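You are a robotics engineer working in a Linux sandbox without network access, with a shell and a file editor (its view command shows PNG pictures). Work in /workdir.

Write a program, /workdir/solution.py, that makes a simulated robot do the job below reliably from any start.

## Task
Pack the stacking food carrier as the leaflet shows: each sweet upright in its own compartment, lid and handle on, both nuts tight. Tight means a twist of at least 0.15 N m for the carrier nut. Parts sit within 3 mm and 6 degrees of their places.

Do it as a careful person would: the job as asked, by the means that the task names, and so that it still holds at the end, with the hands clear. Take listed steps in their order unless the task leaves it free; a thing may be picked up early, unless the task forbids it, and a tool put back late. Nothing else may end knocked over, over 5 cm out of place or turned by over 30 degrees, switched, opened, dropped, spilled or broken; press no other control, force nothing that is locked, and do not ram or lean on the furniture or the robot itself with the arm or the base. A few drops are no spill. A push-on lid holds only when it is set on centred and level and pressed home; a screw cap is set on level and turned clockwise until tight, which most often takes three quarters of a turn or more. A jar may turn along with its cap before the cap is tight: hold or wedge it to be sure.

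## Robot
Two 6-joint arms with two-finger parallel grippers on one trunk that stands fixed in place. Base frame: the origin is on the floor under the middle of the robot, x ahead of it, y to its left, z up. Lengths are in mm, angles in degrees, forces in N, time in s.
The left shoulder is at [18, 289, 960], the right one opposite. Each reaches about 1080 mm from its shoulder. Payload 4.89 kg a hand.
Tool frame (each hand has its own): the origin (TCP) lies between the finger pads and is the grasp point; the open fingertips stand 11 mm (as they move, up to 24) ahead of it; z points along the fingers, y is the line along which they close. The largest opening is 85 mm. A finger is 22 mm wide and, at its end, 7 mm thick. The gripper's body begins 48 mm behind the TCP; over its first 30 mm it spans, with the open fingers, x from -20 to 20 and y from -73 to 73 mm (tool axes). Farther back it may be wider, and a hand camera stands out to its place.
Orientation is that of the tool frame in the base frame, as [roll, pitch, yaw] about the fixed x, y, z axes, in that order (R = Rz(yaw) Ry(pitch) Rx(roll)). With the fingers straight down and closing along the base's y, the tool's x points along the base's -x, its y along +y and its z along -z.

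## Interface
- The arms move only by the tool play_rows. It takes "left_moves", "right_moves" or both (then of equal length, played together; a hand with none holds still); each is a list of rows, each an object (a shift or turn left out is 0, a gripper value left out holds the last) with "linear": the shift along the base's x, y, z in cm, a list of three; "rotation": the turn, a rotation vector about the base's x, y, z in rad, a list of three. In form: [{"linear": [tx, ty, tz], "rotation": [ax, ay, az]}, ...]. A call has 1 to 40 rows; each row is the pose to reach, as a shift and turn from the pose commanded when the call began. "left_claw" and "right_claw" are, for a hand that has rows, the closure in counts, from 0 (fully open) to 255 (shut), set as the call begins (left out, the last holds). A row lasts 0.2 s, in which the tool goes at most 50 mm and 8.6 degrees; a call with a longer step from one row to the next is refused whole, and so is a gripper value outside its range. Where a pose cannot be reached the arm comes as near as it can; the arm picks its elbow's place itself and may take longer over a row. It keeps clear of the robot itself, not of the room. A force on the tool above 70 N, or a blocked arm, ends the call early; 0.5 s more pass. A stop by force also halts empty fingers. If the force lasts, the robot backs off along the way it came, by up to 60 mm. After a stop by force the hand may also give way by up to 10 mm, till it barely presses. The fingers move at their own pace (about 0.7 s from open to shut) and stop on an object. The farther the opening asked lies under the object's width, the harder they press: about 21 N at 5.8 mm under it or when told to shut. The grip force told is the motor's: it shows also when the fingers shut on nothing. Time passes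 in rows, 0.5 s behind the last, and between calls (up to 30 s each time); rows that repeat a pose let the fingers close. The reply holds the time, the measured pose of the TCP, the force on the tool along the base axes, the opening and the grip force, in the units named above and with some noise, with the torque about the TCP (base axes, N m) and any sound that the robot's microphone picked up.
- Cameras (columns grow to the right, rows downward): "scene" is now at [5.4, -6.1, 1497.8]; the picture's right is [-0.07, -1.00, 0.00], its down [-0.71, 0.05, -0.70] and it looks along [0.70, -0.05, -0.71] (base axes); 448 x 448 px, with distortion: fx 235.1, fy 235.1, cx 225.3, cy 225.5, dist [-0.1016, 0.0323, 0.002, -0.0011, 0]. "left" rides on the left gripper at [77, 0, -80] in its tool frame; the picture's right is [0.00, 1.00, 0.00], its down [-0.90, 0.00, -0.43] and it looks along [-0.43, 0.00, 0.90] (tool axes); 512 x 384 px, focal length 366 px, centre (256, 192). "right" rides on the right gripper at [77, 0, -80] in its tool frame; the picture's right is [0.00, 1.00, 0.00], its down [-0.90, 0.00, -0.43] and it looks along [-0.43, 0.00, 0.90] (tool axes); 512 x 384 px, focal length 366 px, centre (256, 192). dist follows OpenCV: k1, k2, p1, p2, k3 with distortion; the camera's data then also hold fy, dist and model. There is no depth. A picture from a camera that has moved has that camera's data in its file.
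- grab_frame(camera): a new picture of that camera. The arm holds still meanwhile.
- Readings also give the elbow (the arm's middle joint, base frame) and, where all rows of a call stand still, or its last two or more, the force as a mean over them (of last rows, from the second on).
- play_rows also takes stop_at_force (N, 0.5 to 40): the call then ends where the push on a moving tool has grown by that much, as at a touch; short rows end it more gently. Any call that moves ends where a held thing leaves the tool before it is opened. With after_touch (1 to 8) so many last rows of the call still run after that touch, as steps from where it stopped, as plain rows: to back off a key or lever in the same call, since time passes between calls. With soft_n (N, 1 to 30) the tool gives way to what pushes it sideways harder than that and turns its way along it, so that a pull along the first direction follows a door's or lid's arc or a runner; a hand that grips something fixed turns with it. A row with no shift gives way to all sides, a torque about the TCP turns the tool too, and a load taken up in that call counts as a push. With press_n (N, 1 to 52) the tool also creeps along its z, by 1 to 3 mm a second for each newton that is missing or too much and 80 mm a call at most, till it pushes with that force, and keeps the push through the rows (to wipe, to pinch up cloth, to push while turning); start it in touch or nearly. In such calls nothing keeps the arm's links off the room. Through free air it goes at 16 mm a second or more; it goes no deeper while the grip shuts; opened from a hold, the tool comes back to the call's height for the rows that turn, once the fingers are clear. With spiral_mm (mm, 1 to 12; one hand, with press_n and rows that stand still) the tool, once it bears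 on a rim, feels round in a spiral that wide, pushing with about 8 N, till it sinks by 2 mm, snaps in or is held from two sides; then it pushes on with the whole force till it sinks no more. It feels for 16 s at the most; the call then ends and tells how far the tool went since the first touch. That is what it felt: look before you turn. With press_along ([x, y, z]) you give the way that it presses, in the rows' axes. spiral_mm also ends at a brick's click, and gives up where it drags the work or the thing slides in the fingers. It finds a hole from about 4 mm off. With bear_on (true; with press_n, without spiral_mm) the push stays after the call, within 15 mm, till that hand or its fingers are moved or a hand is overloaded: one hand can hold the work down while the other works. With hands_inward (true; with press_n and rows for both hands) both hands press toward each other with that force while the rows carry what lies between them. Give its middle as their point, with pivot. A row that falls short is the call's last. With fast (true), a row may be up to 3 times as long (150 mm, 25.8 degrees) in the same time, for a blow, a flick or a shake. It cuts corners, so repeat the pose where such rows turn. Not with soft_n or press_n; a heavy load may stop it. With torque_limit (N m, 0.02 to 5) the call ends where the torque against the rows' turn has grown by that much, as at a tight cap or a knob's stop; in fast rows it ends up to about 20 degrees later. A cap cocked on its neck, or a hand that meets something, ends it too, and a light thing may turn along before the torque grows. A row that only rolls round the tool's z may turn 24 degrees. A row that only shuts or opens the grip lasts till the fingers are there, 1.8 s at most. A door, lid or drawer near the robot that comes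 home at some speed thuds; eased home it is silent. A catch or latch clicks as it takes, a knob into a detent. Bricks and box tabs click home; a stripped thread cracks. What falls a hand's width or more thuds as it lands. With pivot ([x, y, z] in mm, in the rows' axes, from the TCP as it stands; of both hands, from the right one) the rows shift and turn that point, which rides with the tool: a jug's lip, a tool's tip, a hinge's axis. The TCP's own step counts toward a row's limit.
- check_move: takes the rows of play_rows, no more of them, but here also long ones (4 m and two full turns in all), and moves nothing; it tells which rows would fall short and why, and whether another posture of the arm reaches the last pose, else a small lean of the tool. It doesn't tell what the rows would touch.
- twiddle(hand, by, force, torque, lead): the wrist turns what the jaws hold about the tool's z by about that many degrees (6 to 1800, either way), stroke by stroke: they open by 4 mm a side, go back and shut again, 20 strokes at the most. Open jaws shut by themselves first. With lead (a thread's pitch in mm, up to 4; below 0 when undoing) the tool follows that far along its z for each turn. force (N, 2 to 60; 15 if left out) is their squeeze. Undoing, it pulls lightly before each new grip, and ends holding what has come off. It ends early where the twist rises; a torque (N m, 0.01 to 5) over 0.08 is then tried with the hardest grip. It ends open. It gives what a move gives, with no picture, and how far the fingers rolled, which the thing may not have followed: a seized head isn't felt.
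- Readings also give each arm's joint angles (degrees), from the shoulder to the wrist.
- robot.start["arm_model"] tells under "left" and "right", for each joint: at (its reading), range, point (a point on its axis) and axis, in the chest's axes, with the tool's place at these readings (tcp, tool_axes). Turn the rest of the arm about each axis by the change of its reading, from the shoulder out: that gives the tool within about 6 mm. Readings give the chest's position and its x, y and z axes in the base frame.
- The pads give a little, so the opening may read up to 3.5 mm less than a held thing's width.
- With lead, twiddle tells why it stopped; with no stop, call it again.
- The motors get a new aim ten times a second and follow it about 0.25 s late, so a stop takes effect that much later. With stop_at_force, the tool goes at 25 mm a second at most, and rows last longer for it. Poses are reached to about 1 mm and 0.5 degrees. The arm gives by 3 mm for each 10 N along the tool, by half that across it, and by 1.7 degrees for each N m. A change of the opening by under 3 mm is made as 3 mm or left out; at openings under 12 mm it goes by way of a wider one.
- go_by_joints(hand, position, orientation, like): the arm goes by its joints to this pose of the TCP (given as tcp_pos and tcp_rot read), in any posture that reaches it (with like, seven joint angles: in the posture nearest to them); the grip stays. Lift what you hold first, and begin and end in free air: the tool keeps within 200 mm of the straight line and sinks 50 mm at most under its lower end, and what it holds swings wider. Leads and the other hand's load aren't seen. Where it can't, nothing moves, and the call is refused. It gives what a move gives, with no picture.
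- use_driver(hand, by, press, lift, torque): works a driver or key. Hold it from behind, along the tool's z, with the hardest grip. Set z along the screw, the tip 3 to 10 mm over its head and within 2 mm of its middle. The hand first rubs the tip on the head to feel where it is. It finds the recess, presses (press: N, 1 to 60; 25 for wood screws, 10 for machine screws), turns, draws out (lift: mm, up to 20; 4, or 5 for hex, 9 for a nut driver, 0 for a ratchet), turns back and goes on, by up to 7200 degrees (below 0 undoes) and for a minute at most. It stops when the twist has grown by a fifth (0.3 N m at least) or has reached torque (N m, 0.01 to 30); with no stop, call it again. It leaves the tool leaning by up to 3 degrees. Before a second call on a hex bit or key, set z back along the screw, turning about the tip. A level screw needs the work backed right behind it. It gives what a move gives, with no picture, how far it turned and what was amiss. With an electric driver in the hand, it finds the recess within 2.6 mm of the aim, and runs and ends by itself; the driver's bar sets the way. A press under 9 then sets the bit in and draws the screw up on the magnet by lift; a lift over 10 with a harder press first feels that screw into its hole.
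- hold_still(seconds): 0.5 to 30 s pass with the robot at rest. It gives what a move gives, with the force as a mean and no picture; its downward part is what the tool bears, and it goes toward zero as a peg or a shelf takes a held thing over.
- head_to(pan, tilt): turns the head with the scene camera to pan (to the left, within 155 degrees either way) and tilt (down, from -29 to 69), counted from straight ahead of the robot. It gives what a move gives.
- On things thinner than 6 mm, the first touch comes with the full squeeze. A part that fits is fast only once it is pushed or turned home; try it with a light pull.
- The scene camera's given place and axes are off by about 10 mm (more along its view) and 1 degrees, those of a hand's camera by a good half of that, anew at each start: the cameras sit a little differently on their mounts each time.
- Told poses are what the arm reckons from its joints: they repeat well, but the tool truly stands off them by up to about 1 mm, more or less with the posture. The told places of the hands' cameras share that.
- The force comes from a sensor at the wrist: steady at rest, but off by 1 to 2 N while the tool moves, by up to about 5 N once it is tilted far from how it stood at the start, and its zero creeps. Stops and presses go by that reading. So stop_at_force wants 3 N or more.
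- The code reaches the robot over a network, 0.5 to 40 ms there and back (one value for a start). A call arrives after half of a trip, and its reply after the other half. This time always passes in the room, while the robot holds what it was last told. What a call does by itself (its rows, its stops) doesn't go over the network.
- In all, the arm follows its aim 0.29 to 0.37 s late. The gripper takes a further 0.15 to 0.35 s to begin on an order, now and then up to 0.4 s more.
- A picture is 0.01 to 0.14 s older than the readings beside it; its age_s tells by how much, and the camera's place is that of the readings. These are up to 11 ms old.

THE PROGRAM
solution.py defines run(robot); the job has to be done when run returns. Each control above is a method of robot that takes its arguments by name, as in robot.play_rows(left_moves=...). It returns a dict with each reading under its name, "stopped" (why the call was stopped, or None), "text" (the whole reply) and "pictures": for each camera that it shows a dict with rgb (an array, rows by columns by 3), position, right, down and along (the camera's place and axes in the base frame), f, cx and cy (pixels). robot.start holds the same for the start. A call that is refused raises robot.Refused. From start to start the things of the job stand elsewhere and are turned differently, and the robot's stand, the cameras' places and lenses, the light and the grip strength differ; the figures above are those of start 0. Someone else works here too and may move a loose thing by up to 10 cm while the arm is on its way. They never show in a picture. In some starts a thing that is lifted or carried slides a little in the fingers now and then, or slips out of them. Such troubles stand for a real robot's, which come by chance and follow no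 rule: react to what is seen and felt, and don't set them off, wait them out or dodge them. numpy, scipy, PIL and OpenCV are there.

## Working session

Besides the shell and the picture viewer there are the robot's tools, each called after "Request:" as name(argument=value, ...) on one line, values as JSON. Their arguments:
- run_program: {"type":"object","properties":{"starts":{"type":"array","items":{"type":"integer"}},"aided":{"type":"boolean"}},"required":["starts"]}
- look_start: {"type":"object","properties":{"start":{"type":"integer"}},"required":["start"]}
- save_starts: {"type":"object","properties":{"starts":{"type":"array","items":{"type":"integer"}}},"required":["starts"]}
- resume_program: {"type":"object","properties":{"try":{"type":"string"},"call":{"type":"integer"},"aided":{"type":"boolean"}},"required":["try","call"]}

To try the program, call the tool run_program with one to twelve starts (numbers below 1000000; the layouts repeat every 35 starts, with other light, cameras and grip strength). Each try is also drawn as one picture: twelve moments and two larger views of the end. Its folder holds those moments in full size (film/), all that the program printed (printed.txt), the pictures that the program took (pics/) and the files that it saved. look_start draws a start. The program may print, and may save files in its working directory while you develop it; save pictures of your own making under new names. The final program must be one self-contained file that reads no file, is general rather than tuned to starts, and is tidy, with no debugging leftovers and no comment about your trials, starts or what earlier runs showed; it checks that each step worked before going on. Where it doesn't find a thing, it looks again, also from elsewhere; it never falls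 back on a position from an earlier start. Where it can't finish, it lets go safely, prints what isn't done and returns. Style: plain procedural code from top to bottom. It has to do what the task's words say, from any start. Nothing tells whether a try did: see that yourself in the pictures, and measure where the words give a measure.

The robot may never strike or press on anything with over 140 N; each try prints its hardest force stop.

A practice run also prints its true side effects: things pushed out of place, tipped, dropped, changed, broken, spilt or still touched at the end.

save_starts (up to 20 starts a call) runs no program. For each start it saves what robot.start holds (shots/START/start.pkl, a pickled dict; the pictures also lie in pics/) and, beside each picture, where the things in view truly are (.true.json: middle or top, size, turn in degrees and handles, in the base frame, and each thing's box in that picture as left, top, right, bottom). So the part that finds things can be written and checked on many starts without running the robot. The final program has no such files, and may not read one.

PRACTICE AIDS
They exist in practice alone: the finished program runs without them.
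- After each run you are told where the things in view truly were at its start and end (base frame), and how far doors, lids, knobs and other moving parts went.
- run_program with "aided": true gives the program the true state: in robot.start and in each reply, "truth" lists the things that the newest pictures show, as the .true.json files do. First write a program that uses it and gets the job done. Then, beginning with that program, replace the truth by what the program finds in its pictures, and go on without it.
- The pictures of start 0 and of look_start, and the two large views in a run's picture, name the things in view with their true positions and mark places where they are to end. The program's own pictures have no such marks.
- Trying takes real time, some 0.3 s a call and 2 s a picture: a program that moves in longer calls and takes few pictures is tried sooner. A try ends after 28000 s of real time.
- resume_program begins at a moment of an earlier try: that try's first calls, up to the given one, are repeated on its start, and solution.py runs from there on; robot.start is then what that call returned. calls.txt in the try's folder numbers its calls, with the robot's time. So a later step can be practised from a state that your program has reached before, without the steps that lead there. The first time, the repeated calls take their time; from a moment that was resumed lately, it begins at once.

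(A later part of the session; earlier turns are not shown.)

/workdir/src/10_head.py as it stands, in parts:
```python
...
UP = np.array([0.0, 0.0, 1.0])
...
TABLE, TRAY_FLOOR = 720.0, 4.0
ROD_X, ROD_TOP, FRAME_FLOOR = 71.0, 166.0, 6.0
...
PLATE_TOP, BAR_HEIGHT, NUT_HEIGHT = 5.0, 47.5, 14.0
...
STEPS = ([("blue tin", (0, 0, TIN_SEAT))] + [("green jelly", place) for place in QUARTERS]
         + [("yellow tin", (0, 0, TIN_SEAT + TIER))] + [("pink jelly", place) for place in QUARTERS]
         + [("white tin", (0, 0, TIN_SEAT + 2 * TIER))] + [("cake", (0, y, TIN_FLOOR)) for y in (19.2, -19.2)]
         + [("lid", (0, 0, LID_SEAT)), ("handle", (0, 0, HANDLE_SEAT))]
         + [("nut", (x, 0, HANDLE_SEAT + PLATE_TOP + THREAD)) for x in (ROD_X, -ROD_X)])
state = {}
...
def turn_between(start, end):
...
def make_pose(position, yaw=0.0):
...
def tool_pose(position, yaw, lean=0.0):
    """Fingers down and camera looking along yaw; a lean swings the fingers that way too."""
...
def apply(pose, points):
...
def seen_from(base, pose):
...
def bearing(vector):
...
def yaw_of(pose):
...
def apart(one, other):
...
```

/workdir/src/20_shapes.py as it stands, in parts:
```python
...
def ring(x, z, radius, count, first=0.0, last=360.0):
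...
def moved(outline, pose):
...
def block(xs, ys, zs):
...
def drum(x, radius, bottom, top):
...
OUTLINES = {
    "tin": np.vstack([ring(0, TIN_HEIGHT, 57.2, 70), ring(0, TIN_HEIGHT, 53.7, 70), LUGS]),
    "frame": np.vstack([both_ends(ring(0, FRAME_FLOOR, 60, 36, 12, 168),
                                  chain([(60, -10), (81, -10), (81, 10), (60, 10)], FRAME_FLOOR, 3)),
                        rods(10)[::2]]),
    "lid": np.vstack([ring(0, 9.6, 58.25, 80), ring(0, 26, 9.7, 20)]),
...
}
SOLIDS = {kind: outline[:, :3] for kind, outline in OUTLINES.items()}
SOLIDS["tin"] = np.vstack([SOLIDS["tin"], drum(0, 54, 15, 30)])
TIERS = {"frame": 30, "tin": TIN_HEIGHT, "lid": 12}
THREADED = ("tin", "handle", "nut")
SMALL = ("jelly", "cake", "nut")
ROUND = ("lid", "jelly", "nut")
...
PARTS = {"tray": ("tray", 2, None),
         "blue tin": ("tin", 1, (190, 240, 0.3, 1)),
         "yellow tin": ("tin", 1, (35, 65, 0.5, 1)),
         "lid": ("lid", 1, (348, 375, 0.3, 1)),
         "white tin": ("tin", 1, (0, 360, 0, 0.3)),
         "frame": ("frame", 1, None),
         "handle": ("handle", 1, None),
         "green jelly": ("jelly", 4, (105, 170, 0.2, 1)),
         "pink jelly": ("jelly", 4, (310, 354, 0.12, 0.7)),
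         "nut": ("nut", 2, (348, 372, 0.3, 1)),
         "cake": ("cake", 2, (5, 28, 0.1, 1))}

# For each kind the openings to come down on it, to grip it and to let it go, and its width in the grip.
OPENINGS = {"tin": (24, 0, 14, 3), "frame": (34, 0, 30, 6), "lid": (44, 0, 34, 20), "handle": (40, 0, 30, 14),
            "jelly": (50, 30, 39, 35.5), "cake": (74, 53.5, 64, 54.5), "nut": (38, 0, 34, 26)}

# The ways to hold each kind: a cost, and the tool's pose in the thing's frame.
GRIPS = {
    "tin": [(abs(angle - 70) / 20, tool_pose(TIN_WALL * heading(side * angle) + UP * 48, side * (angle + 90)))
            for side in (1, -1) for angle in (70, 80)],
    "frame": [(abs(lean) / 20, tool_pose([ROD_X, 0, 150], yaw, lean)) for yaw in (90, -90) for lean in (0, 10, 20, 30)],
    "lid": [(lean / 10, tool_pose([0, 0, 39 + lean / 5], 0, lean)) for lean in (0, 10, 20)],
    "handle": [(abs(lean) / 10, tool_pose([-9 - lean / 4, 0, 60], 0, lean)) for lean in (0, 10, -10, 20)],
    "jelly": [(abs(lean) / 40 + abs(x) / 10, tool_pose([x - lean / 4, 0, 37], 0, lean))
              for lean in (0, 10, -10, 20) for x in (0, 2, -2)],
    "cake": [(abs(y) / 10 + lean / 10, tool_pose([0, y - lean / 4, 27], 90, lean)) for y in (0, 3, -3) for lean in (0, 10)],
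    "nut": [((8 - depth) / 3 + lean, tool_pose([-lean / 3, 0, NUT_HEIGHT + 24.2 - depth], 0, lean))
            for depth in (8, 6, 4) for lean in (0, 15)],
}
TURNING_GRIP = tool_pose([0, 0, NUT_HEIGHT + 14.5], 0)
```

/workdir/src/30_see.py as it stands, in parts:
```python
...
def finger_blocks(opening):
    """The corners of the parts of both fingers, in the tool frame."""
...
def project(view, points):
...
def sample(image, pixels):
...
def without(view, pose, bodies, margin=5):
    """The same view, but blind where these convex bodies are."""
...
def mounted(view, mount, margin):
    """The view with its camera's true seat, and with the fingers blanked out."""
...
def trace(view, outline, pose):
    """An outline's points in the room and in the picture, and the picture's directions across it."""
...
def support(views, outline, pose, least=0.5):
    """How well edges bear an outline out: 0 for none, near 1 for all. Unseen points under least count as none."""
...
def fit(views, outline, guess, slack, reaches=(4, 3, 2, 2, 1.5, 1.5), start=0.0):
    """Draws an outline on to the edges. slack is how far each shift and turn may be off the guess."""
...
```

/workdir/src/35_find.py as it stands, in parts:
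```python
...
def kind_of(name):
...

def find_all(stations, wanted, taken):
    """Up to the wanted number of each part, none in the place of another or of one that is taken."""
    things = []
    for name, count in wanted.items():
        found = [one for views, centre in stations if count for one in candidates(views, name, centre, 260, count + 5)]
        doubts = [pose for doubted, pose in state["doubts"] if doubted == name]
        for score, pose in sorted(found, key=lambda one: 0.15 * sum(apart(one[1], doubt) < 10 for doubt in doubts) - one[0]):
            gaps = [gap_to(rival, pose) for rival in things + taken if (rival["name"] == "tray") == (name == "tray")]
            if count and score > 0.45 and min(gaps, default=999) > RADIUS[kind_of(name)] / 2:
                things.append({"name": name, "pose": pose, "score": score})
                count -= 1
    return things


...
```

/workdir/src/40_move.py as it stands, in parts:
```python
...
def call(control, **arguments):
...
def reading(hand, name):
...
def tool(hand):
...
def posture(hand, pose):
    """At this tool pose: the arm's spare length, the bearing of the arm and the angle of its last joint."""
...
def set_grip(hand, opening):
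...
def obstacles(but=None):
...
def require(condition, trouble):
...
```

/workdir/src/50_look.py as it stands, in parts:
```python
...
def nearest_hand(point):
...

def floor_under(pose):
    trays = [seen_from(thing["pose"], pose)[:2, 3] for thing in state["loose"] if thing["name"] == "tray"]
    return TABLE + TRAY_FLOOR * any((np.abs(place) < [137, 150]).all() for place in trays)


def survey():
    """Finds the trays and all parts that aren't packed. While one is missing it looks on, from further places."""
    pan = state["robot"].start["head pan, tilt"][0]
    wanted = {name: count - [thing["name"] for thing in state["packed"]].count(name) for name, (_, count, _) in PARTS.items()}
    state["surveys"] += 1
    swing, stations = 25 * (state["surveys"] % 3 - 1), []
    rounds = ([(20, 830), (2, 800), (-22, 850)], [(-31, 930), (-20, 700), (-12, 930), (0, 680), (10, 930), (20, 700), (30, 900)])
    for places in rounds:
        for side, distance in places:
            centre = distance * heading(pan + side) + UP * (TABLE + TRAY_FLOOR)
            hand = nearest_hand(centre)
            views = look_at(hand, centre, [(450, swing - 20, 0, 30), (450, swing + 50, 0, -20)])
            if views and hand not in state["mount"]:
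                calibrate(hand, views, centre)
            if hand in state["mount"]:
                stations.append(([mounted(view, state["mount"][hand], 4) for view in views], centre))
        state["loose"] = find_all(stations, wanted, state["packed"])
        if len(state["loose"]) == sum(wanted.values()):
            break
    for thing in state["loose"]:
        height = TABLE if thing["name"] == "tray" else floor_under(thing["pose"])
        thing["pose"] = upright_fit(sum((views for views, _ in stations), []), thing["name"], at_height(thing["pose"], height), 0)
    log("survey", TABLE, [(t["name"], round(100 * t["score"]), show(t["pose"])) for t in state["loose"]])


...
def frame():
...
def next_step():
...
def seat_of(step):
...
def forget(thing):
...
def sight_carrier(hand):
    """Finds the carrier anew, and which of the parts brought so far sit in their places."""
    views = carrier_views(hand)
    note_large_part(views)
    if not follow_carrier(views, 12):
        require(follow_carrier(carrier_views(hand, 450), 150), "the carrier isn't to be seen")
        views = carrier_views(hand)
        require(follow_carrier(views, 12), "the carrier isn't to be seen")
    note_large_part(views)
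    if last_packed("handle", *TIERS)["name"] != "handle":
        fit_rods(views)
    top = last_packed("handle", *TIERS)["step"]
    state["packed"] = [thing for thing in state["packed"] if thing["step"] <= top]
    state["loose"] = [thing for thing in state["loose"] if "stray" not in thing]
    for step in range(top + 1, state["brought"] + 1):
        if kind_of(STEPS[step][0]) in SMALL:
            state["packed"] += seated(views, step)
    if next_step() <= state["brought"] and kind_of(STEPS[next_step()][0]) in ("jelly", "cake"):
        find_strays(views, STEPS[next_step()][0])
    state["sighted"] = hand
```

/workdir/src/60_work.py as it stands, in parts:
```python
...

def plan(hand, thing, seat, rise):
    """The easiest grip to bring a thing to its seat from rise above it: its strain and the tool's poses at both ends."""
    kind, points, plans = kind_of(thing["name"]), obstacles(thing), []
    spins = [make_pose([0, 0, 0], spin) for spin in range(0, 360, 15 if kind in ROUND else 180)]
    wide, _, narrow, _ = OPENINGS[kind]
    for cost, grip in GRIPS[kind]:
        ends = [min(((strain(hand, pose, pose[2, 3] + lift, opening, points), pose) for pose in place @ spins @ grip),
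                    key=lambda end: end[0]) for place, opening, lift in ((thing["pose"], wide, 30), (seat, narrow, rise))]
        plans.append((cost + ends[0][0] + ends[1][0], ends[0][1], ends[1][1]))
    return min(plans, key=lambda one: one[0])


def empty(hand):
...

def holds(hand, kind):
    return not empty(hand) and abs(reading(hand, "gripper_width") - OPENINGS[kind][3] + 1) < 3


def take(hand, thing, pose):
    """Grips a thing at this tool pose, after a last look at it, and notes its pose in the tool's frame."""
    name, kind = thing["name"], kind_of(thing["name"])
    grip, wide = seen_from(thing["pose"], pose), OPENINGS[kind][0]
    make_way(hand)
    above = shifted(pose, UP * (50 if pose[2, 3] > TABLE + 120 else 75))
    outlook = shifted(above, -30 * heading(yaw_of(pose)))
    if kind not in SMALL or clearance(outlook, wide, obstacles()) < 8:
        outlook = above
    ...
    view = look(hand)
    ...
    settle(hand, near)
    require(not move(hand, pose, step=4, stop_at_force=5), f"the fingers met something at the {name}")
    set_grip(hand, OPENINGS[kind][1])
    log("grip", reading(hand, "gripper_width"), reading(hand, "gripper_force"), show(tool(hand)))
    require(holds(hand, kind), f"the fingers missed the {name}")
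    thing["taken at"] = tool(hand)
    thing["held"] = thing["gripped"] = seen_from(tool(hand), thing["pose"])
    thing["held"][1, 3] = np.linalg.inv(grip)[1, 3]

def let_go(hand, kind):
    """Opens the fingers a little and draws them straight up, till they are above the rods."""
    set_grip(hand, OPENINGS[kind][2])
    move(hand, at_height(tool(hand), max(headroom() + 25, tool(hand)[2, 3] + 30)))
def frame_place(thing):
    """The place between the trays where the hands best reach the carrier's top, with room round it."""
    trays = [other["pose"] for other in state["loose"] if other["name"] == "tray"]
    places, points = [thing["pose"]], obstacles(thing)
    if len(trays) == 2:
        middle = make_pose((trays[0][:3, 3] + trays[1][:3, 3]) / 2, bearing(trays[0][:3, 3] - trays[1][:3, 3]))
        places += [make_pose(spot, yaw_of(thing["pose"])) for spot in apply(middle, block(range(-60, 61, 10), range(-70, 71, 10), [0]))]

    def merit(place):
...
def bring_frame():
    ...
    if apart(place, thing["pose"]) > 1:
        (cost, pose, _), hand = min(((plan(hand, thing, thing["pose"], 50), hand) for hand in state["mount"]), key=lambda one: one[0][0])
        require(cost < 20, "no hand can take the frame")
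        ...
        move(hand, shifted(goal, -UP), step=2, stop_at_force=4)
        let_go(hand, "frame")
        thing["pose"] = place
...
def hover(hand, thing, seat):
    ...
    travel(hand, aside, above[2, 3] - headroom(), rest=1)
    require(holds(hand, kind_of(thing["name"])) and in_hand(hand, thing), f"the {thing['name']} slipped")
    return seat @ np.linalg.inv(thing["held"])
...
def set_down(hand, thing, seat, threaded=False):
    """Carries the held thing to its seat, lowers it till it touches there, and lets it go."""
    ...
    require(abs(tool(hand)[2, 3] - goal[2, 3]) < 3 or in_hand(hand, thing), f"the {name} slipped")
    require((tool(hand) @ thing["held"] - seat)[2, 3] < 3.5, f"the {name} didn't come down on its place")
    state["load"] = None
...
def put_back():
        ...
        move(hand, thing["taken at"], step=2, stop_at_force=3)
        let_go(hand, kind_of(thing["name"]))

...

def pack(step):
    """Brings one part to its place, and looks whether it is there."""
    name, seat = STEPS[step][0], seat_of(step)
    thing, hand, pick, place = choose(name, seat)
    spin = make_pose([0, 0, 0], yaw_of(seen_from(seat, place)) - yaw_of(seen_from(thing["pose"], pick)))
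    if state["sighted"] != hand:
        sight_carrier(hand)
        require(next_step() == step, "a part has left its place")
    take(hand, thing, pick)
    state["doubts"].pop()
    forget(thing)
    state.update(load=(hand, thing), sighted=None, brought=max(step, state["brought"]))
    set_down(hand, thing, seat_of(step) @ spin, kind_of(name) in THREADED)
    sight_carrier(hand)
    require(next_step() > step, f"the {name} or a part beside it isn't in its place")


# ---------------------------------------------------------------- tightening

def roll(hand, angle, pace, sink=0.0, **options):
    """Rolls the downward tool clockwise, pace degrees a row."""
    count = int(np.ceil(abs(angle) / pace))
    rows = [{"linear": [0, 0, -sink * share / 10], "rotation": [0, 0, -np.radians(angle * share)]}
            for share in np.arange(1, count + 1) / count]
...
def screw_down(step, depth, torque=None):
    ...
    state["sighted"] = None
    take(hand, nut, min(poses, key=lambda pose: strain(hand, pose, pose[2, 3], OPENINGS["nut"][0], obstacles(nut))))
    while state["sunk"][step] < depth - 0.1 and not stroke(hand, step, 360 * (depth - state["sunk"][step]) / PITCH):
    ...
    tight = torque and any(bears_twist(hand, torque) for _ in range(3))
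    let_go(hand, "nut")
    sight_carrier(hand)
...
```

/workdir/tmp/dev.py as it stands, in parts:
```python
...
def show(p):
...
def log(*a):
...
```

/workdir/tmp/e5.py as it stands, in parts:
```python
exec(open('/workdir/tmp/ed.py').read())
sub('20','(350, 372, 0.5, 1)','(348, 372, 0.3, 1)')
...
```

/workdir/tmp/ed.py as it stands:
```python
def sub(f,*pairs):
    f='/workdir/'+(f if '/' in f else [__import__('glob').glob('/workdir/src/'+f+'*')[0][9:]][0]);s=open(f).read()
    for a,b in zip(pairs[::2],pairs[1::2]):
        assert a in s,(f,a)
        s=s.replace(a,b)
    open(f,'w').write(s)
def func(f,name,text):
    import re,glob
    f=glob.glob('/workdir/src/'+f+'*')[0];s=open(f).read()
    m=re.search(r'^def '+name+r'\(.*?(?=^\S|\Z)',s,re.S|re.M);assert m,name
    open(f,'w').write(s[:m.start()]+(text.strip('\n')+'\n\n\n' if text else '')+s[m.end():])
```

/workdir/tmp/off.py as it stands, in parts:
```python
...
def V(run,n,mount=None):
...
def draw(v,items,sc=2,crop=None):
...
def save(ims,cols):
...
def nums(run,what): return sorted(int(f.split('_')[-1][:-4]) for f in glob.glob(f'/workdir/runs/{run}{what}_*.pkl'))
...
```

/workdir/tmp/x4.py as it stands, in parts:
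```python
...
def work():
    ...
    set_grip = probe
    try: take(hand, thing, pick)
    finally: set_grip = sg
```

Request:
resume_program(try="024_start23", call=296, aided=true)

```text
start 23: the program ran to its end; ended at 807 s after 112 calls; force stops 0; side effects: rt lapis1 broken; picture: runs/025_start23/film.png
truly, at the start (base frame, mm): carrier frame middle [694.0, -46.0, 803.0], turned -39.0 degrees; blue carrier tin middle [709.0, 230.0, 746.0], turned -56.0 degrees; yellow carrier tin middle [733.0, 360.0, 746.0], turned -56.0 degrees; white carrier tin middle [850.0, 203.0, 746.0], turned -56.0 degrees; carrier lid middle [875.0, 333.0, 738.0], turned -101.0 degrees; carrier handle middle [866.0, -311.0, 751.0], turned -90.0 degrees; green jelly mould middle [643.0, -247.0, 738.0], turned -90.0 degrees; green jelly mould middle [643.0, -313.0, 738.0], turned -90.0 degrees; green jelly mould middle [713.0, -452.0, 738.0], turned 65.0 degrees; green jelly mould middle [643.0, -445.0, 738.0], turned -90.0 degrees; pink jelly mould middle [711.0, -247.0, 738.0], turned -90.0 degrees; pink jelly mould middle [711.0, -313.0, 738.0], turned -90.0 degrees; pink jelly mould middle [863.0, -450.0, 738.0], turned 2.0 degrees; pink jelly mould middle [778.0, -509.0, 734.0], turned -19.0 degrees; layer cake middle [788.0, -261.0, 737.0], turned -90.0 degrees; layer cake middle [879.0, -506.0, 733.0], turned -166.0 degrees
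truly, at the end (base frame, mm): carrier frame middle [694.0, -46.0, 803.0], turned -39.0 degrees; blue carrier tin middle [695.0, -47.0, 750.0], turned -39.0 degrees; yellow carrier tin middle [693.0, -46.0, 794.0], turned -39.0 degrees; white carrier tin middle [695.0, -46.0, 838.0], turned -39.0 degrees; carrier lid middle [875.0, 333.0, 738.0], turned -101.0 degrees; carrier handle middle [866.0, -311.0, 751.0], turned -90.0 degrees; layer cake middle [682.0, -62.0, 833.0], turned -39.0 degrees; layer cake middle [879.0, -508.0, 733.0], turned -165.0 degrees; carrier nut middle [818.0, -367.0, 731.0], turned 142.0 degrees; carrier nut middle [720.0, -392.0, 731.0], turned 37.0 degrees; brown sweets tray middle [748.0, -346.0, 726.0], turned -90.0 degrees
direct 0 48.4/9.8 52.7/3.0 54.4/2.1 54.4/1.9
direct 0 54.4/2.1 54.4/2.5 54.4/2.9 54.4/1.7
direct 0 54.4/2.9 54.4/2.1 54.4/2.3 54.4/2.0
direct 0 54.4/2.0 54.4/1.9 54.4/2.0 54.4/2.4
direct 0 54.4/2.4 54.4/2.6 54.4/2.6 54.4/2.1
direct 0 54.4/2.2 54.4/2.0 54.4/2.4 54.4/1.9
direct 0 54.4/2.0 54.4/2.0 54.4/1.9 54.4/2.5
direct 0 54.4/2.1 54.4/2.2 54.4/2.7 54.4/2.1
steps 61.9 53.6 0 0 54.7/2.1 54.7/1.4 54.7/1.8
steps 61.6 58.3 0 1 54.7/1.4 54.0/0.0 54.4/1.8
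steps 61.2 58.0 0 0 54.0/1.7 54.0/2.7 54.0/1.9
steps 61.9 58.3 0 0 53.6/2.5 53.6/2.4 53.6/2.5
steps 61.6 58.0 0 0 54.0/1.7 54.0/2.2 54.0/1.9
steps 61.9 58.3 0 0 53.6/2.5 53.6/2.3 53.6/2.7
steps 61.6 58.0 0 0 54.0/2.8 54.0/2.1 54.0/2.0
steps 61.9 58.3 0 0 53.6/2.7 53.6/2.5 53.6/2.2
hard 54 54.4/2.5 54.7/2.4
hard 50 51.7/2.9 51.7/3.3
hard 46 48.4/7.6 48.4/7.6
hard 42 45.2/9.0 45.2/8.4
hard 38 41.2/10.0 41.2/10.1
hard 30 36.0/16.7 36.0/13.0
Trouble: the fingers missed the cake.
Not done: cake, lid, handle, nut, nut, tightening the nuts.
sim 807 real 1038 calls 408
```

```bash
cd /workdir && cat > tmp/h4.py <<'E'
exec(open('/workdir/tmp/off.py').read())
run='024_start21/'
state.update(pickle.load(open(f'runs/{run}state_{[k for k in nums(run,"state") if k<244][-1]}.pkl','rb')))
tl=tool_pose([734.8,-404.5,761.5],-17,10.2); g=seen_from(tl,make_pose([733.2,-404.3,724],88)); g[1,3]=0
ims=[]
for n in (244,248):
    view=V(run,n);pads=make_pose(UP*14)
    views=[{**view,"camera":seen_from(view["tool"]@pads,view["camera"])}]
    o=moved(OUTLINES['jelly'],seen_from(pads,g))
    for z in (0,2,4,6):
        p=fit(views,o,make_pose(UP*z),[0.6,0.5,1,1.5,2,1],(2,1.5,1.5))
        print(n,z,p[:3,3],turn_between(np.eye(4),p),round(support(views,o,p,0.3),2),len(trace(views[0],o,p)[0]))
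        if z in(0,4): ims.append(draw(views[0],[(o,p)],3,380))
save(ims,4)
E
python tmp/h4.py
```

```text
244 0 [-0.03 -0.03 -0.03] [-0.15  0.09  0.  ] 0.3 49
244 2 [0.12 0.08 2.2 ] [ 0.07 -0.08  0.02] 0.03 49
244 4 [ 0.02 -0.13  4.04] [-0.21 -0.18 -0.02] 0.01 49
244 6 [-0.03  0.01  5.96] [0.05 0.04 0.  ] 0.01 49
248 0 [ 0.03 -0.01  0.03] [ 0.13  0.16 -0.01] 0.15 49
248 2 [-0.08  0.    1.94] [ 0.1   0.52 -0.01] 0.07 49
248 4 [-0.05  0.03  3.91] [0.08 0.06 0.  ] 0.04 49
248 6 [ 0.   -0.01  6.  ] [ 0.02 -0.01 -0.  ] 0.07 49
```

View /workdir/tmp/a.png

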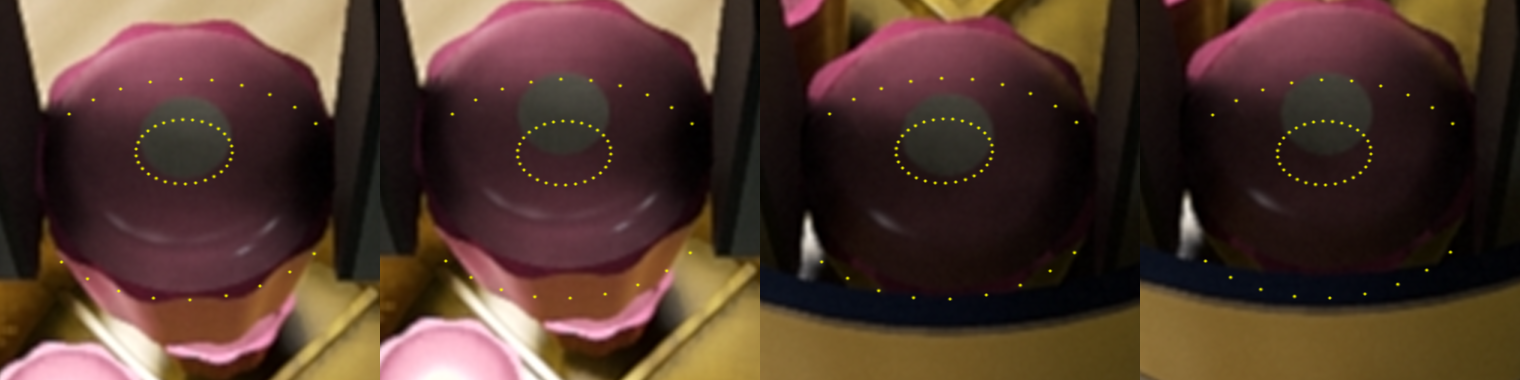

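```bash
cd /workdir && sed -i 's/-17,10.2/-17,-10.2/' tmp/h4.py && cat >> tmp/h4.py <<'E'
for n in (244,248):
    v=V(run,n); print(show(v['tool']), show(v['tool']@g), state['offset'])
E
python tmp/h4.py; grep -hE "\] seat (None|stop)" runs/024_start21/log.txt | sed -E 's/stopped in row ([0-9]+) \([a-z]+ hand\): the force on the tool changed? ?/T/' | cut -c1-70 | head -14
```

```text
244 0 [ 0.1  -0.04  0.45] [0.16 0.36 0.01] 0.81 49
244 2 [-0.11 -0.04  1.53] [-0.04  0.76  0.  ] 0.74 49
244 4 [0.03 0.05 3.82] [ 0.01 -0.52 -0.  ] 0.24 50
244 6 [-0.11  0.03  5.8 ] [-0.05 -0.24 -0.01] 0.17 50
248 0 [ 0.01 -0.1   0.27] [-0.1   0.13 -0.  ] 0.72 49
248 2 [-0.07 -0.01  1.95] [-0.14  0.6  -0.01] 0.46 49
248 4 [-0.06 -0.08  3.88] [-0.26 -0.12 -0.02] 0.23 50
248 6 [0.12 0.09 6.15] [ 0.06 -0.32 -0.  ] 0.12 51
(708.1 53.6 932.7 y-45.4 t10.2) (707.1 54.9 895.2 y59.6 t0.3) {'left': array([0.  , 0.  , 0.98]), 'right': array([0.  , 0.  , 1.25])}
(687.2 75.0 817.4 y-45.9 t10.2) (686.2 76.3 779.9 y59.1 t0.3) {'left': array([0.  , 0.  , 0.98]), 'right': array([0.  , 0.  , 1.25])}
[73 188] seat T [ 0.   -0.3  -0.27] [-0.9 -0.5  1.2]
[114 274] seat T[ 0.31  0.18 -0.35] [0.5 0.4 1.3]
[131 309] seat T[-0.18  0.52 -0.19] [ 1.2 -0.1  1.6]
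[148 348] seat T[ 0.01 -0.79 -0.24] [0.2 0.9 2.9]
[165 386] seat T[0.41 0.08 0.01] [ 0.1 -1.4  0.8]
[189 439] seat T[ 0.    0.3  -0.39] [ 0.5 -0.5  0.6]
[212 492] seat T[-0.31 -0.58  0.08] [0.8 0.  2.1]
[229 527] seat T[ 0.34  0.29 -0.34] [ 0.4 -0.6  1.4]
[247 565] seat T[0.01 0.78 3.68] [-0.1 -0.3  1.6]
[292 683] seat T[-0.38  0.56 -0.16] [-0.1 -1.2  1.4]
[310 722] seat T[ 0.27 -0.35 -0.18] [-0.2 -0.4  1.3]
[334 773] seat T[ 0.2  -0.4  -0.51] [ 0.3 -0.2  1. ]
[357 822] seat None [ 0.27  0.1  -0.29] [0.5 0.4 2.5]
[373 855] seat None [-0.58  0.33 -0.47] [ 0.8 -0.5  0.8]
```

```bash
cd /workdir && cat > tmp/h5.py <<'E'
import re,glob,pickle,numpy as np
for d in sorted(glob.glob('runs/02[234]_*')):
    tr={}
    for f in sorted(glob.glob(d+'/view_?.pkl')+glob.glob(d+'/view_[12]?.pkl')):
        for t in pickle.load(open(f,'rb'))['truth'] or []:
            if 'tray' in t['name']: tr[t['name']]=t
    out=[]
    for l in open(d+'/log.txt'):
        if '] survey' in l:
            for m in re.finditer(r"'tray', (\d+), '\((\S+) (\S+) \S+ y(\S+)",l):
                s,x,y,w=map(float,m.groups())
                t=min(tr.values(),key=lambda t:np.hypot(t['centre'][0]-x,t['centre'][1]-y))
                e=np.hypot(t['centre'][0]-x,t['centre'][1]-y);dw=(w-t['yaw']+90)%180-90
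                if e>4 or abs(dw)>2: out.append("%s s%d e%.0f w%.0f"%(t['name'][6:9],s,e,dw))
                else: out.append("%d"%s)
    print(d[5:],'|'.join(out))
E
python tmp/h5.py
```

```text
Traceback (most recent call last):
  File "/workdir/tmp/h5.py", line 12, in <module>
    t=min(tr.values(),key=lambda t:np.hypot(t['centre'][0]-x,t['centre'][1]-y))
ValueError: min() iterable argument is empty
```

```bash
cd /workdir && sed -i "s#sorted(glob.glob(d+'/view_?.pkl')+glob.glob(d+'/view_\[12\]?.pkl'))#glob.glob(d+'/view_*.pkl')#; s#    out=\[\]#    out=[]; tr.setdefault('x',dict(name='none  none',centre=[0,0],yaw=0))#" tmp/h5.py && python tmp/h5.py | cut -c1-150;  grep -h "\] survey" runs/024_start21/log.txt | cut -c1-130
```

```text
022_start1 non s83 e895 w81|non s72 e897 w88|non s94 e900 w81|non s83 e896 w88|non s93 e901 w81|non s84 e898 w-90
022_start2 non s90 e829 w89|non s73 e787 w-90|non s90 e829 w89|non s87 e788 w-90
022_start3 non s80 e892 w89|non s77 e834 w88|non s90 e892 w89|non s85 e834 w88
022_start4 non s84 e956 w-84|non s75 e855 w-86|non s97 e960 w-84|non s96 e860 w-86|non s96 e959 w-84|non s76 e856 w-84
022_start5 non s83 e845 w-90|non s77 e844 w-87|non s95 e848 w-88|non s95 e845 w-90|non s85 e843 w89|non s84 e842 w-87
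022_start7 non s69 e771 w-48|non s67 e825 w-43
023_start10 non s89 e775 w-90|non s82 e877 w-88|non s95 e792 w0|non s95 e878 w-88|non s95 e877 w-88|non s89 e790 w0|non s94 e878 w-88|non s91 e775 w-9
023_start11 non s81 e834 w90|non s78 e861 w-83|non s93 e864 w-82|non s91 e834 w90|non s95 e865 w-82|non s87 e827 w-90
023_start12 non s84 e888 w70|non s80 e831 w-90|non s91 e835 w-90|non s86 e886 w70|non s91 e835 w-90|non s88 e888 w70|non s89 e887 w70|non s87 e836 w-9
023_start13 non s88 e788 w-90|non s87 e819 w82|non s93 e788 w90|non s92 e819 w82|non s85 e819 w82|non s83 e787 w90|non s95 e788 w90|non s89 e819 w82|n
023_start14 non s81 e850 w-88|non s79 e851 w-89|non s89 e852 w-87|non s86 e855 w-89|non s96 e854 w-89|non s87 e852 w-88|non s84 e852 w-88|non s81 e855
023_start15 non s98 e784 w89|non s87 e838 w-88|non s98 e800 w-1|non s94 e838 w-88|non s90 e784 w89|non s86 e839 w-88|non s89 e784 w89|non s88 e839 w-8
023_start16 non s91 e844 w83|non s83 e780 w90|non s95 e849 w83|non s94 e788 w-90|non s95 e850 w83|non s88 e788 w-90|non s94 e849 w83|non s92 e788 w-90
023_start6 non s88 e875 w76|non s75 e851 w90|non s95 e876 w76|non s94 e851 w90|non s88 e869 w76|non s74 e849 w-89|non s94 e851 w90|non s91 e875 w76|no
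023_start8 non s80 e898 w88|non s77 e892 w82|non s96 e892 w82|non s95 e899 w-90|non s92 e898 w90|non s88 e892 w82|non s93 e898 w90|non s90 e884 w82|no
023_start9 non s92 e767 w89|non s86 e880 w84|non s91 e783 w-0|non s91 e879 w83|non s92 e874 w83|non s92 e767 w-90|non s97 e767 w90|non s88 e880 w84|no
024_start17 non s80 e851 w77|non s74 e787 w89
024_start18 non s82 e902 w87|non s73 e883 w89
024_start20 non s85 e870 w-90|non s83 e826 w87
024_start21 non s94 e802 w-0|non s93 e827 w72|non s95 e828 w72|non s85 e786 w89
024_start22 non s79 e942 w88|non s70 e882 w89|non s88 e942 w88|non s85 e883 w90|non s87 e941 w88|non s79 e881 w89
024_start23 non s87 e837 w79|non s83 e824 w-90|non s95 e825 w-90|non s94 e839 w79|non s92 e836 w79|non s90 e824 w-90
024_start24 non s89 e773 w-90|non s87 e847 w-78
024_start25 non s92 e747 w-88|non s89 e775 w81
024_start26 non s87 e837 w89|non s82 e799 w-89|non s91 e799 w-89|non s88 e837 w-90|non s82 e797 w-89|non s82 e838 w89|non s90 e799 w-89|non s81 e838 w
024_start27 non s87 e834 w87|non s75 e850 w88
024_start28 non s81 e879 w-90|non s80 e912 w-76|non s86 e912 w-76|non s81 e881 w-88
024_start29 non s76 e937 w-87|non s75 e896 w89|non s91 e936 w-86|non s85 e896 w-89
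[55 122] survey 720.00 [('tray', 94, '(759.3 -258.9 720.0 y-0.4 t0.0)'), ('tray', 93, '(759.7 327.9 720.0 y71.7 t0.0)'), ('blue ti
[271 611] survey 720.00 [('tray', 95, '(760.2 328.2 720.0 y71.7 t0.0)'), ('tray', 85, '(746.8 -246.2 720.0 y89.4 t0.0)'), ('lid', 
```

```bash
cd /workdir && cat > tmp/h6.py <<'E'
exec(open('/workdir/tmp/off.py').read())
run='024_start21/'
state.update(pickle.load(open(f'runs/{run}state_{nums(run,"state")[0]}.pkl','rb')))
print([k for k in nums(run,'view') if k<56])
M=dict(state['mount']);O=dict(state['offset'])
ims=[]
for n in [k for k in nums(run,'view') if k<27]:
    v=V(run,n);state['offset']=dict(O);r=v['raw'];v=mounted(v,M[v['hand']],4)
    if v['hand']=='right': ims.append(draw(v,[(OUTLINES['tray'],make_pose([759.3,-258.9,720],-0.4)),(OUTLINES['tray'],make_pose([747.8,-246.2,720],89.6))],1))
save(ims[:6],3)
E
python tmp/h6.py
```

```text
[3, 5, 7, 9, 11, 13, 15, 18, 20, 22, 24, 26, 28, 30, 32, 34, 36, 38, 41, 43, 45, 47, 49, 51, 53, 55]
```

View /workdir/tmp/a.png

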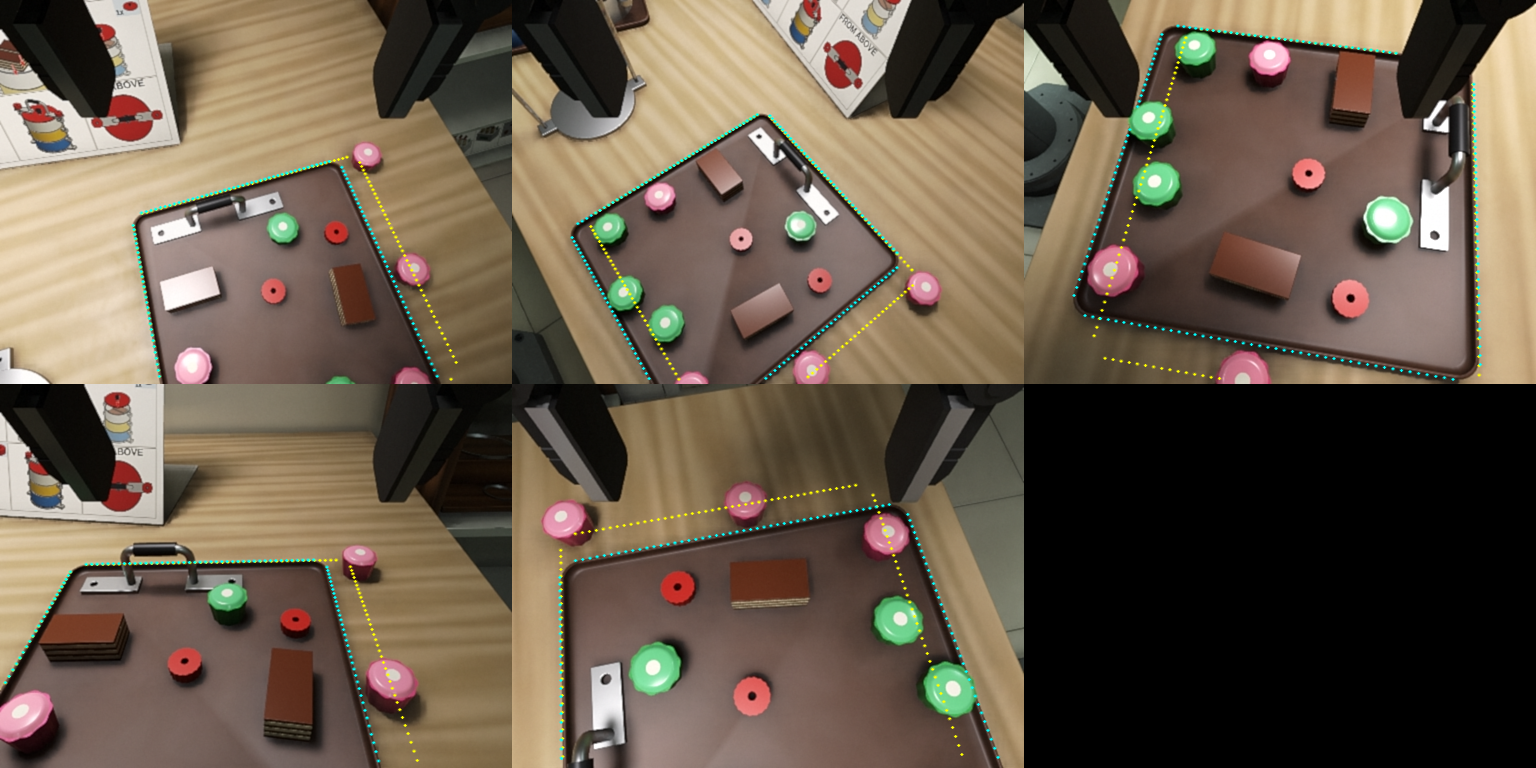

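```bash
cd /workdir && grep -h -E "STOP.*held|SOUND" runs/02[24]_*/log.txt | grep -v "row 1 " | cut -c1-120; cat > tmp/h7.py <<'E'
exec(open('/workdir/tmp/off.py').read())
S=collections.defaultdict(list)
for d in sorted(glob.glob('runs/02[34]_*')):
    for f in glob.glob(d+'/view_*.pkl')[::2]:
        s=pickle.load(open(f,'rb'))
        if s['mount'] is None: continue
        p=s['picture'];cam=make_pose(p['position']);cam[:3,:3]=np.column_stack([p['right'],p['down'],p['along']])
        v=dict(camera=cam@s['mount'],f=p['f'],centre=np.array([p['cx'],p['cy']])-.5,free=np.ones((384,512),np.float32))
        v=without(v,s['tool'],finger_blocks(s['opening']),10)
        rgb=np.asarray(p['rgb'],np.float32)
        for t in s['truth'] or []:
            n=t['name'];c=np.array(t['centre'],float)
            if c[2]>760 and 'nut' not in n: continue
            r,h={'mould':(11,11),'cake':(10,12),'nut':(8,7),'lid':(35,-4),'tin':(30,-15)}.get(n.split()[-1],(0,0))
            if not r: continue
            px=project(v,c+ring(0,h,r,16)[:,:3])
            if (sample(v['free'],px)<.99).any(): continue
            S[n].append(cv2.cvtColor(np.median(sample(rgb,px),0)[None,None].astype(np.float32),cv2.COLOR_RGB2HSV)[0,0])
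for n,a in S.items():
    a=np.array(a);h=a[:,0]
    if any(w in n for w in('pink','nut','lid','cake')): h=(h-180)%360+180
    print(n,len(a),np.percentile(h,[.3,2,50,98,99.7]).round(),np.percentile(a[:,1],[.3,2,50,98,99.7]).round(2))
E
python tmp/h7.py
```

```text
[324 771] STOP stopped in row 4 (right hand): the held thing left the tool;
[46 122] STOP stopped in row 4 (left hand): the held thing left the tool; 
blue carrier tin 1038 [  0.   1. 139. 359. 360.] [0.   0.03 0.47 0.74 0.83]
green jelly mould 3600 [  0.   1.  63. 359. 360.] [0.   0.01 0.45 0.83 0.87]
yellow carrier tin 42 [38. 40. 51. 64. 68.] [0.05 0.1  0.64 0.81 0.82]
white carrier tin 96 [ 19.  28. 122. 237. 353.] [0.   0.   0.07 0.44 0.54]
carrier lid 52 [352. 355. 364. 369. 375.] [0.3  0.31 0.71 0.83 0.83]
pink jelly mould 369 [301. 306. 339. 354. 406.] [0.13 0.16 0.3  0.45 0.8 ]
layer cake 292 [215. 354. 377. 385. 439.] [0.06 0.11 0.72 0.8  0.8 ]
```

```bash
cd /workdir && cat > tmp/e.py <<'E'
exec(open('/workdir/tmp/ed.py').read())
sub('20','(190, 240, 0.3, 1)','(180, 260, 0.25, 1)','(35, 65, 0.5, 1)','(30, 72, 0.5, 1)','(348, 375, 0.3, 1)','(342, 380, 0.25, 1)',
'(0, 360, 0, 0.3)','(0, 360, 0, 0.42)','(105, 170, 0.2, 1)','(85, 185, 0.15, 1)','(310, 354, 0.12, 0.7)','(295, 366, 0.1, 0.7)',
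'(348, 372, 0.3, 1)','(340, 380, 0.3, 1)','(5, 28, 0.1, 1)','(352, 392, 0.05, 1)',
'''"cake": (74, 53.5, 64, 54.5), "nut": (38, 0, 34, 26)}''','''"nut": (38, 0, 34, 26), "cake": (74, 55, 64, 56), "cake crosswise": (44, 28.5, 38, 29.5)}''',
'''# For each kind the openings to come down on it, to grip it and to let it go, and its width in the grip.''','''# For each style of grip the openings to come down, to grip and to let go, and the width of what is held.''',
'''# The ways to hold each kind: a cost, and the tool's pose in the thing's frame.''','''# The grips of each style: a cost, and the tool's pose in the thing's frame.''',
'''tool_pose([0, 0, 39 + lean / 5], 0, lean)) for lean in (0, 10, 20)],''','''tool_pose([min(4 - lean / 5, 0), 0, min(39 + lean / 5, 43)], 0, lean)) for lean in range(0, 41, 10)],''',
'''0, lean)) for lean in (0, 10, -10, 20)],
    "jelly"''','''0, lean)) for lean in range(-10, 41, 10)],
    "jelly"''',
'''for y in (0, 3, -3) for lean in (0, 10)],
''','''for y in (0, 3, -3) for lean in (0, 10)],
    "cake crosswise": [(abs(x) / 10 + abs(lean) / 10, tool_pose([x - lean / 4, 0, 33], 0, lean))
                       for x in (0, 8, -8) for lean in range(-30, 31, 15)],
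''',
'''SOLIDS = {kind: outline[:, :3] for kind, outline in OUTLINES.items()}
SOLIDS["tin"] = np.vstack([SOLIDS["tin"], drum(0, 54, 15, 30)])
''','''BULKS = {"tin": [drum(0, 54, 15, 30)],
         "handle": [block(range(-32, 33, 8), (-7, 7), (BAR_HEIGHT - 3, BAR_HEIGHT + 4)), block((-36, 36), (-4, 4), (15, 25, 35, 45))]}
SOLIDS = {kind: np.vstack([outline[:, :3], *BULKS.get(kind, [])]) for kind, outline in OUTLINES.items()}
''')
sub('35','''        doubts = [pose''','''        if name == "tray":
            # One corner of a tray doesn't tell its long side from its short one.
            found = [(support(views_of(stations), OUTLINES[name], pose), pose) for _, pose in found]
        doubts = [pose''',
'''def find_all(''','''def views_of(stations):
    return [view for views, _ in stations for view in views]


def find_all(''')
sub('50','sum((views for views, _ in stations), [])','views_of(stations)',
'''def floor_under(pose):
    trays = [seen_from(thing["pose"], pose)[:2, 3] for thing in state["loose"] if thing["name"] == "tray"]
    return TABLE + TRAY_FLOOR * any((np.abs(place) < [137, 150]).all() for place in trays)
''','''def trays():
    return [thing["pose"] for thing in state["loose"] if thing["name"] == "tray"]


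def floor_under(pose):
    return TABLE + TRAY_FLOOR * any((np.abs(seen_from(tray, pose)[:2, 3]) < [137, 150]).all() for tray in trays())
''')
sub('60','''    trays = [other["pose"] for other in state["loose"] if other["name"] == "tray"]
    places, points = [thing["pose"]], obstacles(thing)
    if len(trays) == 2:
        middle = make_pose((trays[0][:3, 3] + trays[1][:3, 3]) / 2, bearing(trays[0][:3, 3] - trays[1][:3, 3]))
''','''    places, points = [thing["pose"]], obstacles(thing)
    if len(trays()) == 2:
        one, other = (tray[:3, 3] for tray in trays())
        middle = make_pose((one + other) / 2, bearing(one - other))
''',
'''def plan(hand, thing, seat, rise):
    """The easiest grip to bring''','''def plan(hand, thing, style, seat, rise):
    """The easiest grip to bring''',
'''    wide, _, narrow, _ = OPENINGS[kind]
    for cost, grip in GRIPS[kind]:''','''    wide, _, narrow, _ = OPENINGS[style]
    for cost, grip in GRIPS[style]:''',
'''def holds(hand, kind):
    return not empty(hand) and abs(reading(hand, "gripper_width") - OPENINGS[kind][3] + 1) < 3''','''def holds(hand, style):
    return not empty(hand) and abs(reading(hand, "gripper_width") - OPENINGS[style][3] + 1) < 3''',
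'''def take(hand, thing, pose):''','''def take(hand, thing, style, pose):''',
'''seen_from(thing["pose"], pose), OPENINGS[kind][0]''','''seen_from(thing["pose"], pose), OPENINGS[style][0]''',
'''    set_grip(hand, OPENINGS[kind][1])
''','''    set_grip(hand, OPENINGS[style][1])
    if not holds(hand, style):
        call("hold_still", seconds=1.5)
''',
'''    require(holds(hand, kind), f"the fingers missed the {name}")
    thing["taken at"] = tool(hand)
''','''    require(holds(hand, style), f"the fingers missed the {name}")
    thing["taken at"], thing["style"] = tool(hand), style
''',
'''def let_go(hand, kind):''','''def let_go(hand, thing):''',
'''set_grip(hand, OPENINGS[kind][2])''','''set_grip(hand, OPENINGS[thing["style"]][2])''',
'''plan(hand, thing, thing["pose"], 50)''','''plan(hand, thing, "frame", thing["pose"], 50)''',
'''        take(hand, thing, pose)
''','''        take(hand, thing, "frame", pose)
''','let_go(hand, "frame")','let_go(hand, thing)','let_go(hand, "nut")','let_go(hand, nut)','    let_go(hand, kind)\n','    let_go(hand, thing)\n','let_go(hand, kind_of(thing["name"]))','let_go(hand, thing)',
'holds(hand, kind_of(thing["name"]))','holds(hand, thing["style"])',
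'''    require((tool(hand) @ thing["held"] - seat)[2, 3] < 3.5,''','''    require((tool(hand) @ thing["held"] - seat)[2, 3] < (7 if kind in SWEETS else 3.5),''',
'''    take(hand, nut, min(''','''    take(hand, nut, "nut", min(''',
'''    take(hand, thing, pick)
''','''    take(hand, thing, kind_of(name), pick)
''')
sub('20','SMALL = ("jelly", "cake", "nut")','SWEETS = ("jelly", "cake")\nSMALL = ("jelly", "cake", "nut")')
sub('50','in ("jelly", "cake")','in SWEETS')
func('60','choose','''
def spun_seat(seat, place, thing, pick):
    """How far a thing is turned on its seat when it is gripped at pick and let go at place."""
    return make_pose([0, 0, 0], yaw_of(seen_from(seat, place @ seen_from(pick, thing["pose"]))))


def roomy_place(hand, thing):
    """A place for a thing on a tray, in easy reach and with room for the fingers all round."""
    points, size = obstacles(thing), np.linalg.norm(SOLIDS[kind_of(thing["name"])][:, :2], axis=1).max()
    spots = [spot for tray in trays() for spot in apply(tray, block(range(-100, 101, 10), range(-110, 111, 10), [TRAY_FLOOR]))]
    rooms = [(np.linalg.norm((points - spot)[:, :2], axis=1).min() - size, spot) for spot in spots
             if posture(hand, tool_pose(spot + UP * 200, 0))[0] > 10]
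    room, spot = max(rooms, key=lambda one: one[0], default=(0, None))
    require(room > 8, f"there is no room to set the {thing['name']} down")
    return make_pose(spot, yaw_of(thing["pose"]))


def carry_aside(thing):
    """Moves a part that is hemmed in or far off to where it is easy to grip."""
    hand, kind = nearest_hand(thing["pose"][:3, 3]), kind_of(thing["name"])
    style, seat = "cake crosswise" if kind == "cake" else kind, roomy_place(hand, thing)
    cost, pick, place = plan(hand, thing, style, seat, 30)
    log("aside", style, cost, show(pick), show(place))
    require(cost < 20, f"no hand can take the {thing['name']}")
    seat = seat @ spun_seat(seat, place, thing, pick)
    take(hand, thing, style, pick)
    state["load"] = hand, thing
    set_down(hand, thing, seat)
    forget(thing)
    state["loose"].append({"name": thing["name"], "pose": seat})


def choose(name, seat):
    """The best part of this name to bring to the seat: the strain, the part, the hand and the tool's poses at both ends."""
    options = []
    for thing in sorted(state["loose"], key=lambda thing: apart(thing["pose"], seat)):
        if thing["name"] == name and not any(cost < EASY or "stray" in other for cost, other, *_ in options):
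            for hand in state["mount"]:
                cost, pick, place = plan(hand, thing, kind_of(name), seat, TABLE + ROD_TOP + 10 - seat[2, 3])
                options.append((cost + 2 * (hand != nearest_hand(thing["pose"][:3, 3])), thing, hand, pick, place))
    require(options, f"no {name} was found")
    return min(options, key=lambda option: option[0])
''')
func('60','pack','''
def pack(step):
    """Brings one part to its place, and looks whether it is there."""
    name, seat = STEPS[step][0], seat_of(step)
    cost, thing, hand, pick, place = choose(name, seat)
    state["doubts"].append((name, thing["pose"]))
    if cost > EASY:
        carry_aside(thing)
        cost, thing, hand, pick, place = choose(name, seat)
    log("plan", name, hand, cost, show(pick), show(place))
    require(cost < 20, f"no hand can bring the {name}")
    spin = spun_seat(seat, place, thing, pick)
    if state["sighted"] != hand:
        sight_carrier(hand)
        require(next_step() == step, "a part has left its place")
    take(hand, thing, kind_of(name), pick)
    state["doubts"].pop()
    forget(thing)
    state.update(load=(hand, thing), sighted=None, brought=max(step, state["brought"]))
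    set_down(hand, thing, seat_of(step) @ spin, kind_of(name) in THREADED)
    sight_carrier(hand)
    require(next_step() > step, f"the {name} or a part beside it isn't in its place")
''')
E
python tmp/e.py; grep -h "\] plan" runs/02[234]*/log.txt | awk '{n=$4; c=$6; if ($5=="tin"||$5=="jelly") {n=$5; c=$7}; print n, c}' | sort -k1,1 -k2,2nr | awk '{if (k[$1]++<7) printf "%s:%s ", $1,$2}'
```

```text
cake:26.09 cake:10.44 cake:8.06 cake:7.98 cake:7.80 cake:6.64 cake:6.41 handle:2.48 handle:2.47 handle:1.34 handle:1.29 handle:1.27 handle:1.25 handle:0.43 jelly:5.09 jelly:5.04 jelly:4.83 jelly:4.78 jelly:4.76 jelly:4.59 jelly:4.57 lid:0.04 lid:0.03 lid:0.03 lid:0.03 lid:0.03 lid:0.03 lid:0.03 nut:17.88 nut:15.37 nut:15.35 nut:3.15 nut:1.32 nut:0.58 nut:0.49 tin:1.62 tin:0.78 tin:0.55 tin:0.54 tin:0.54 tin:0.53 tin:0.51 
```

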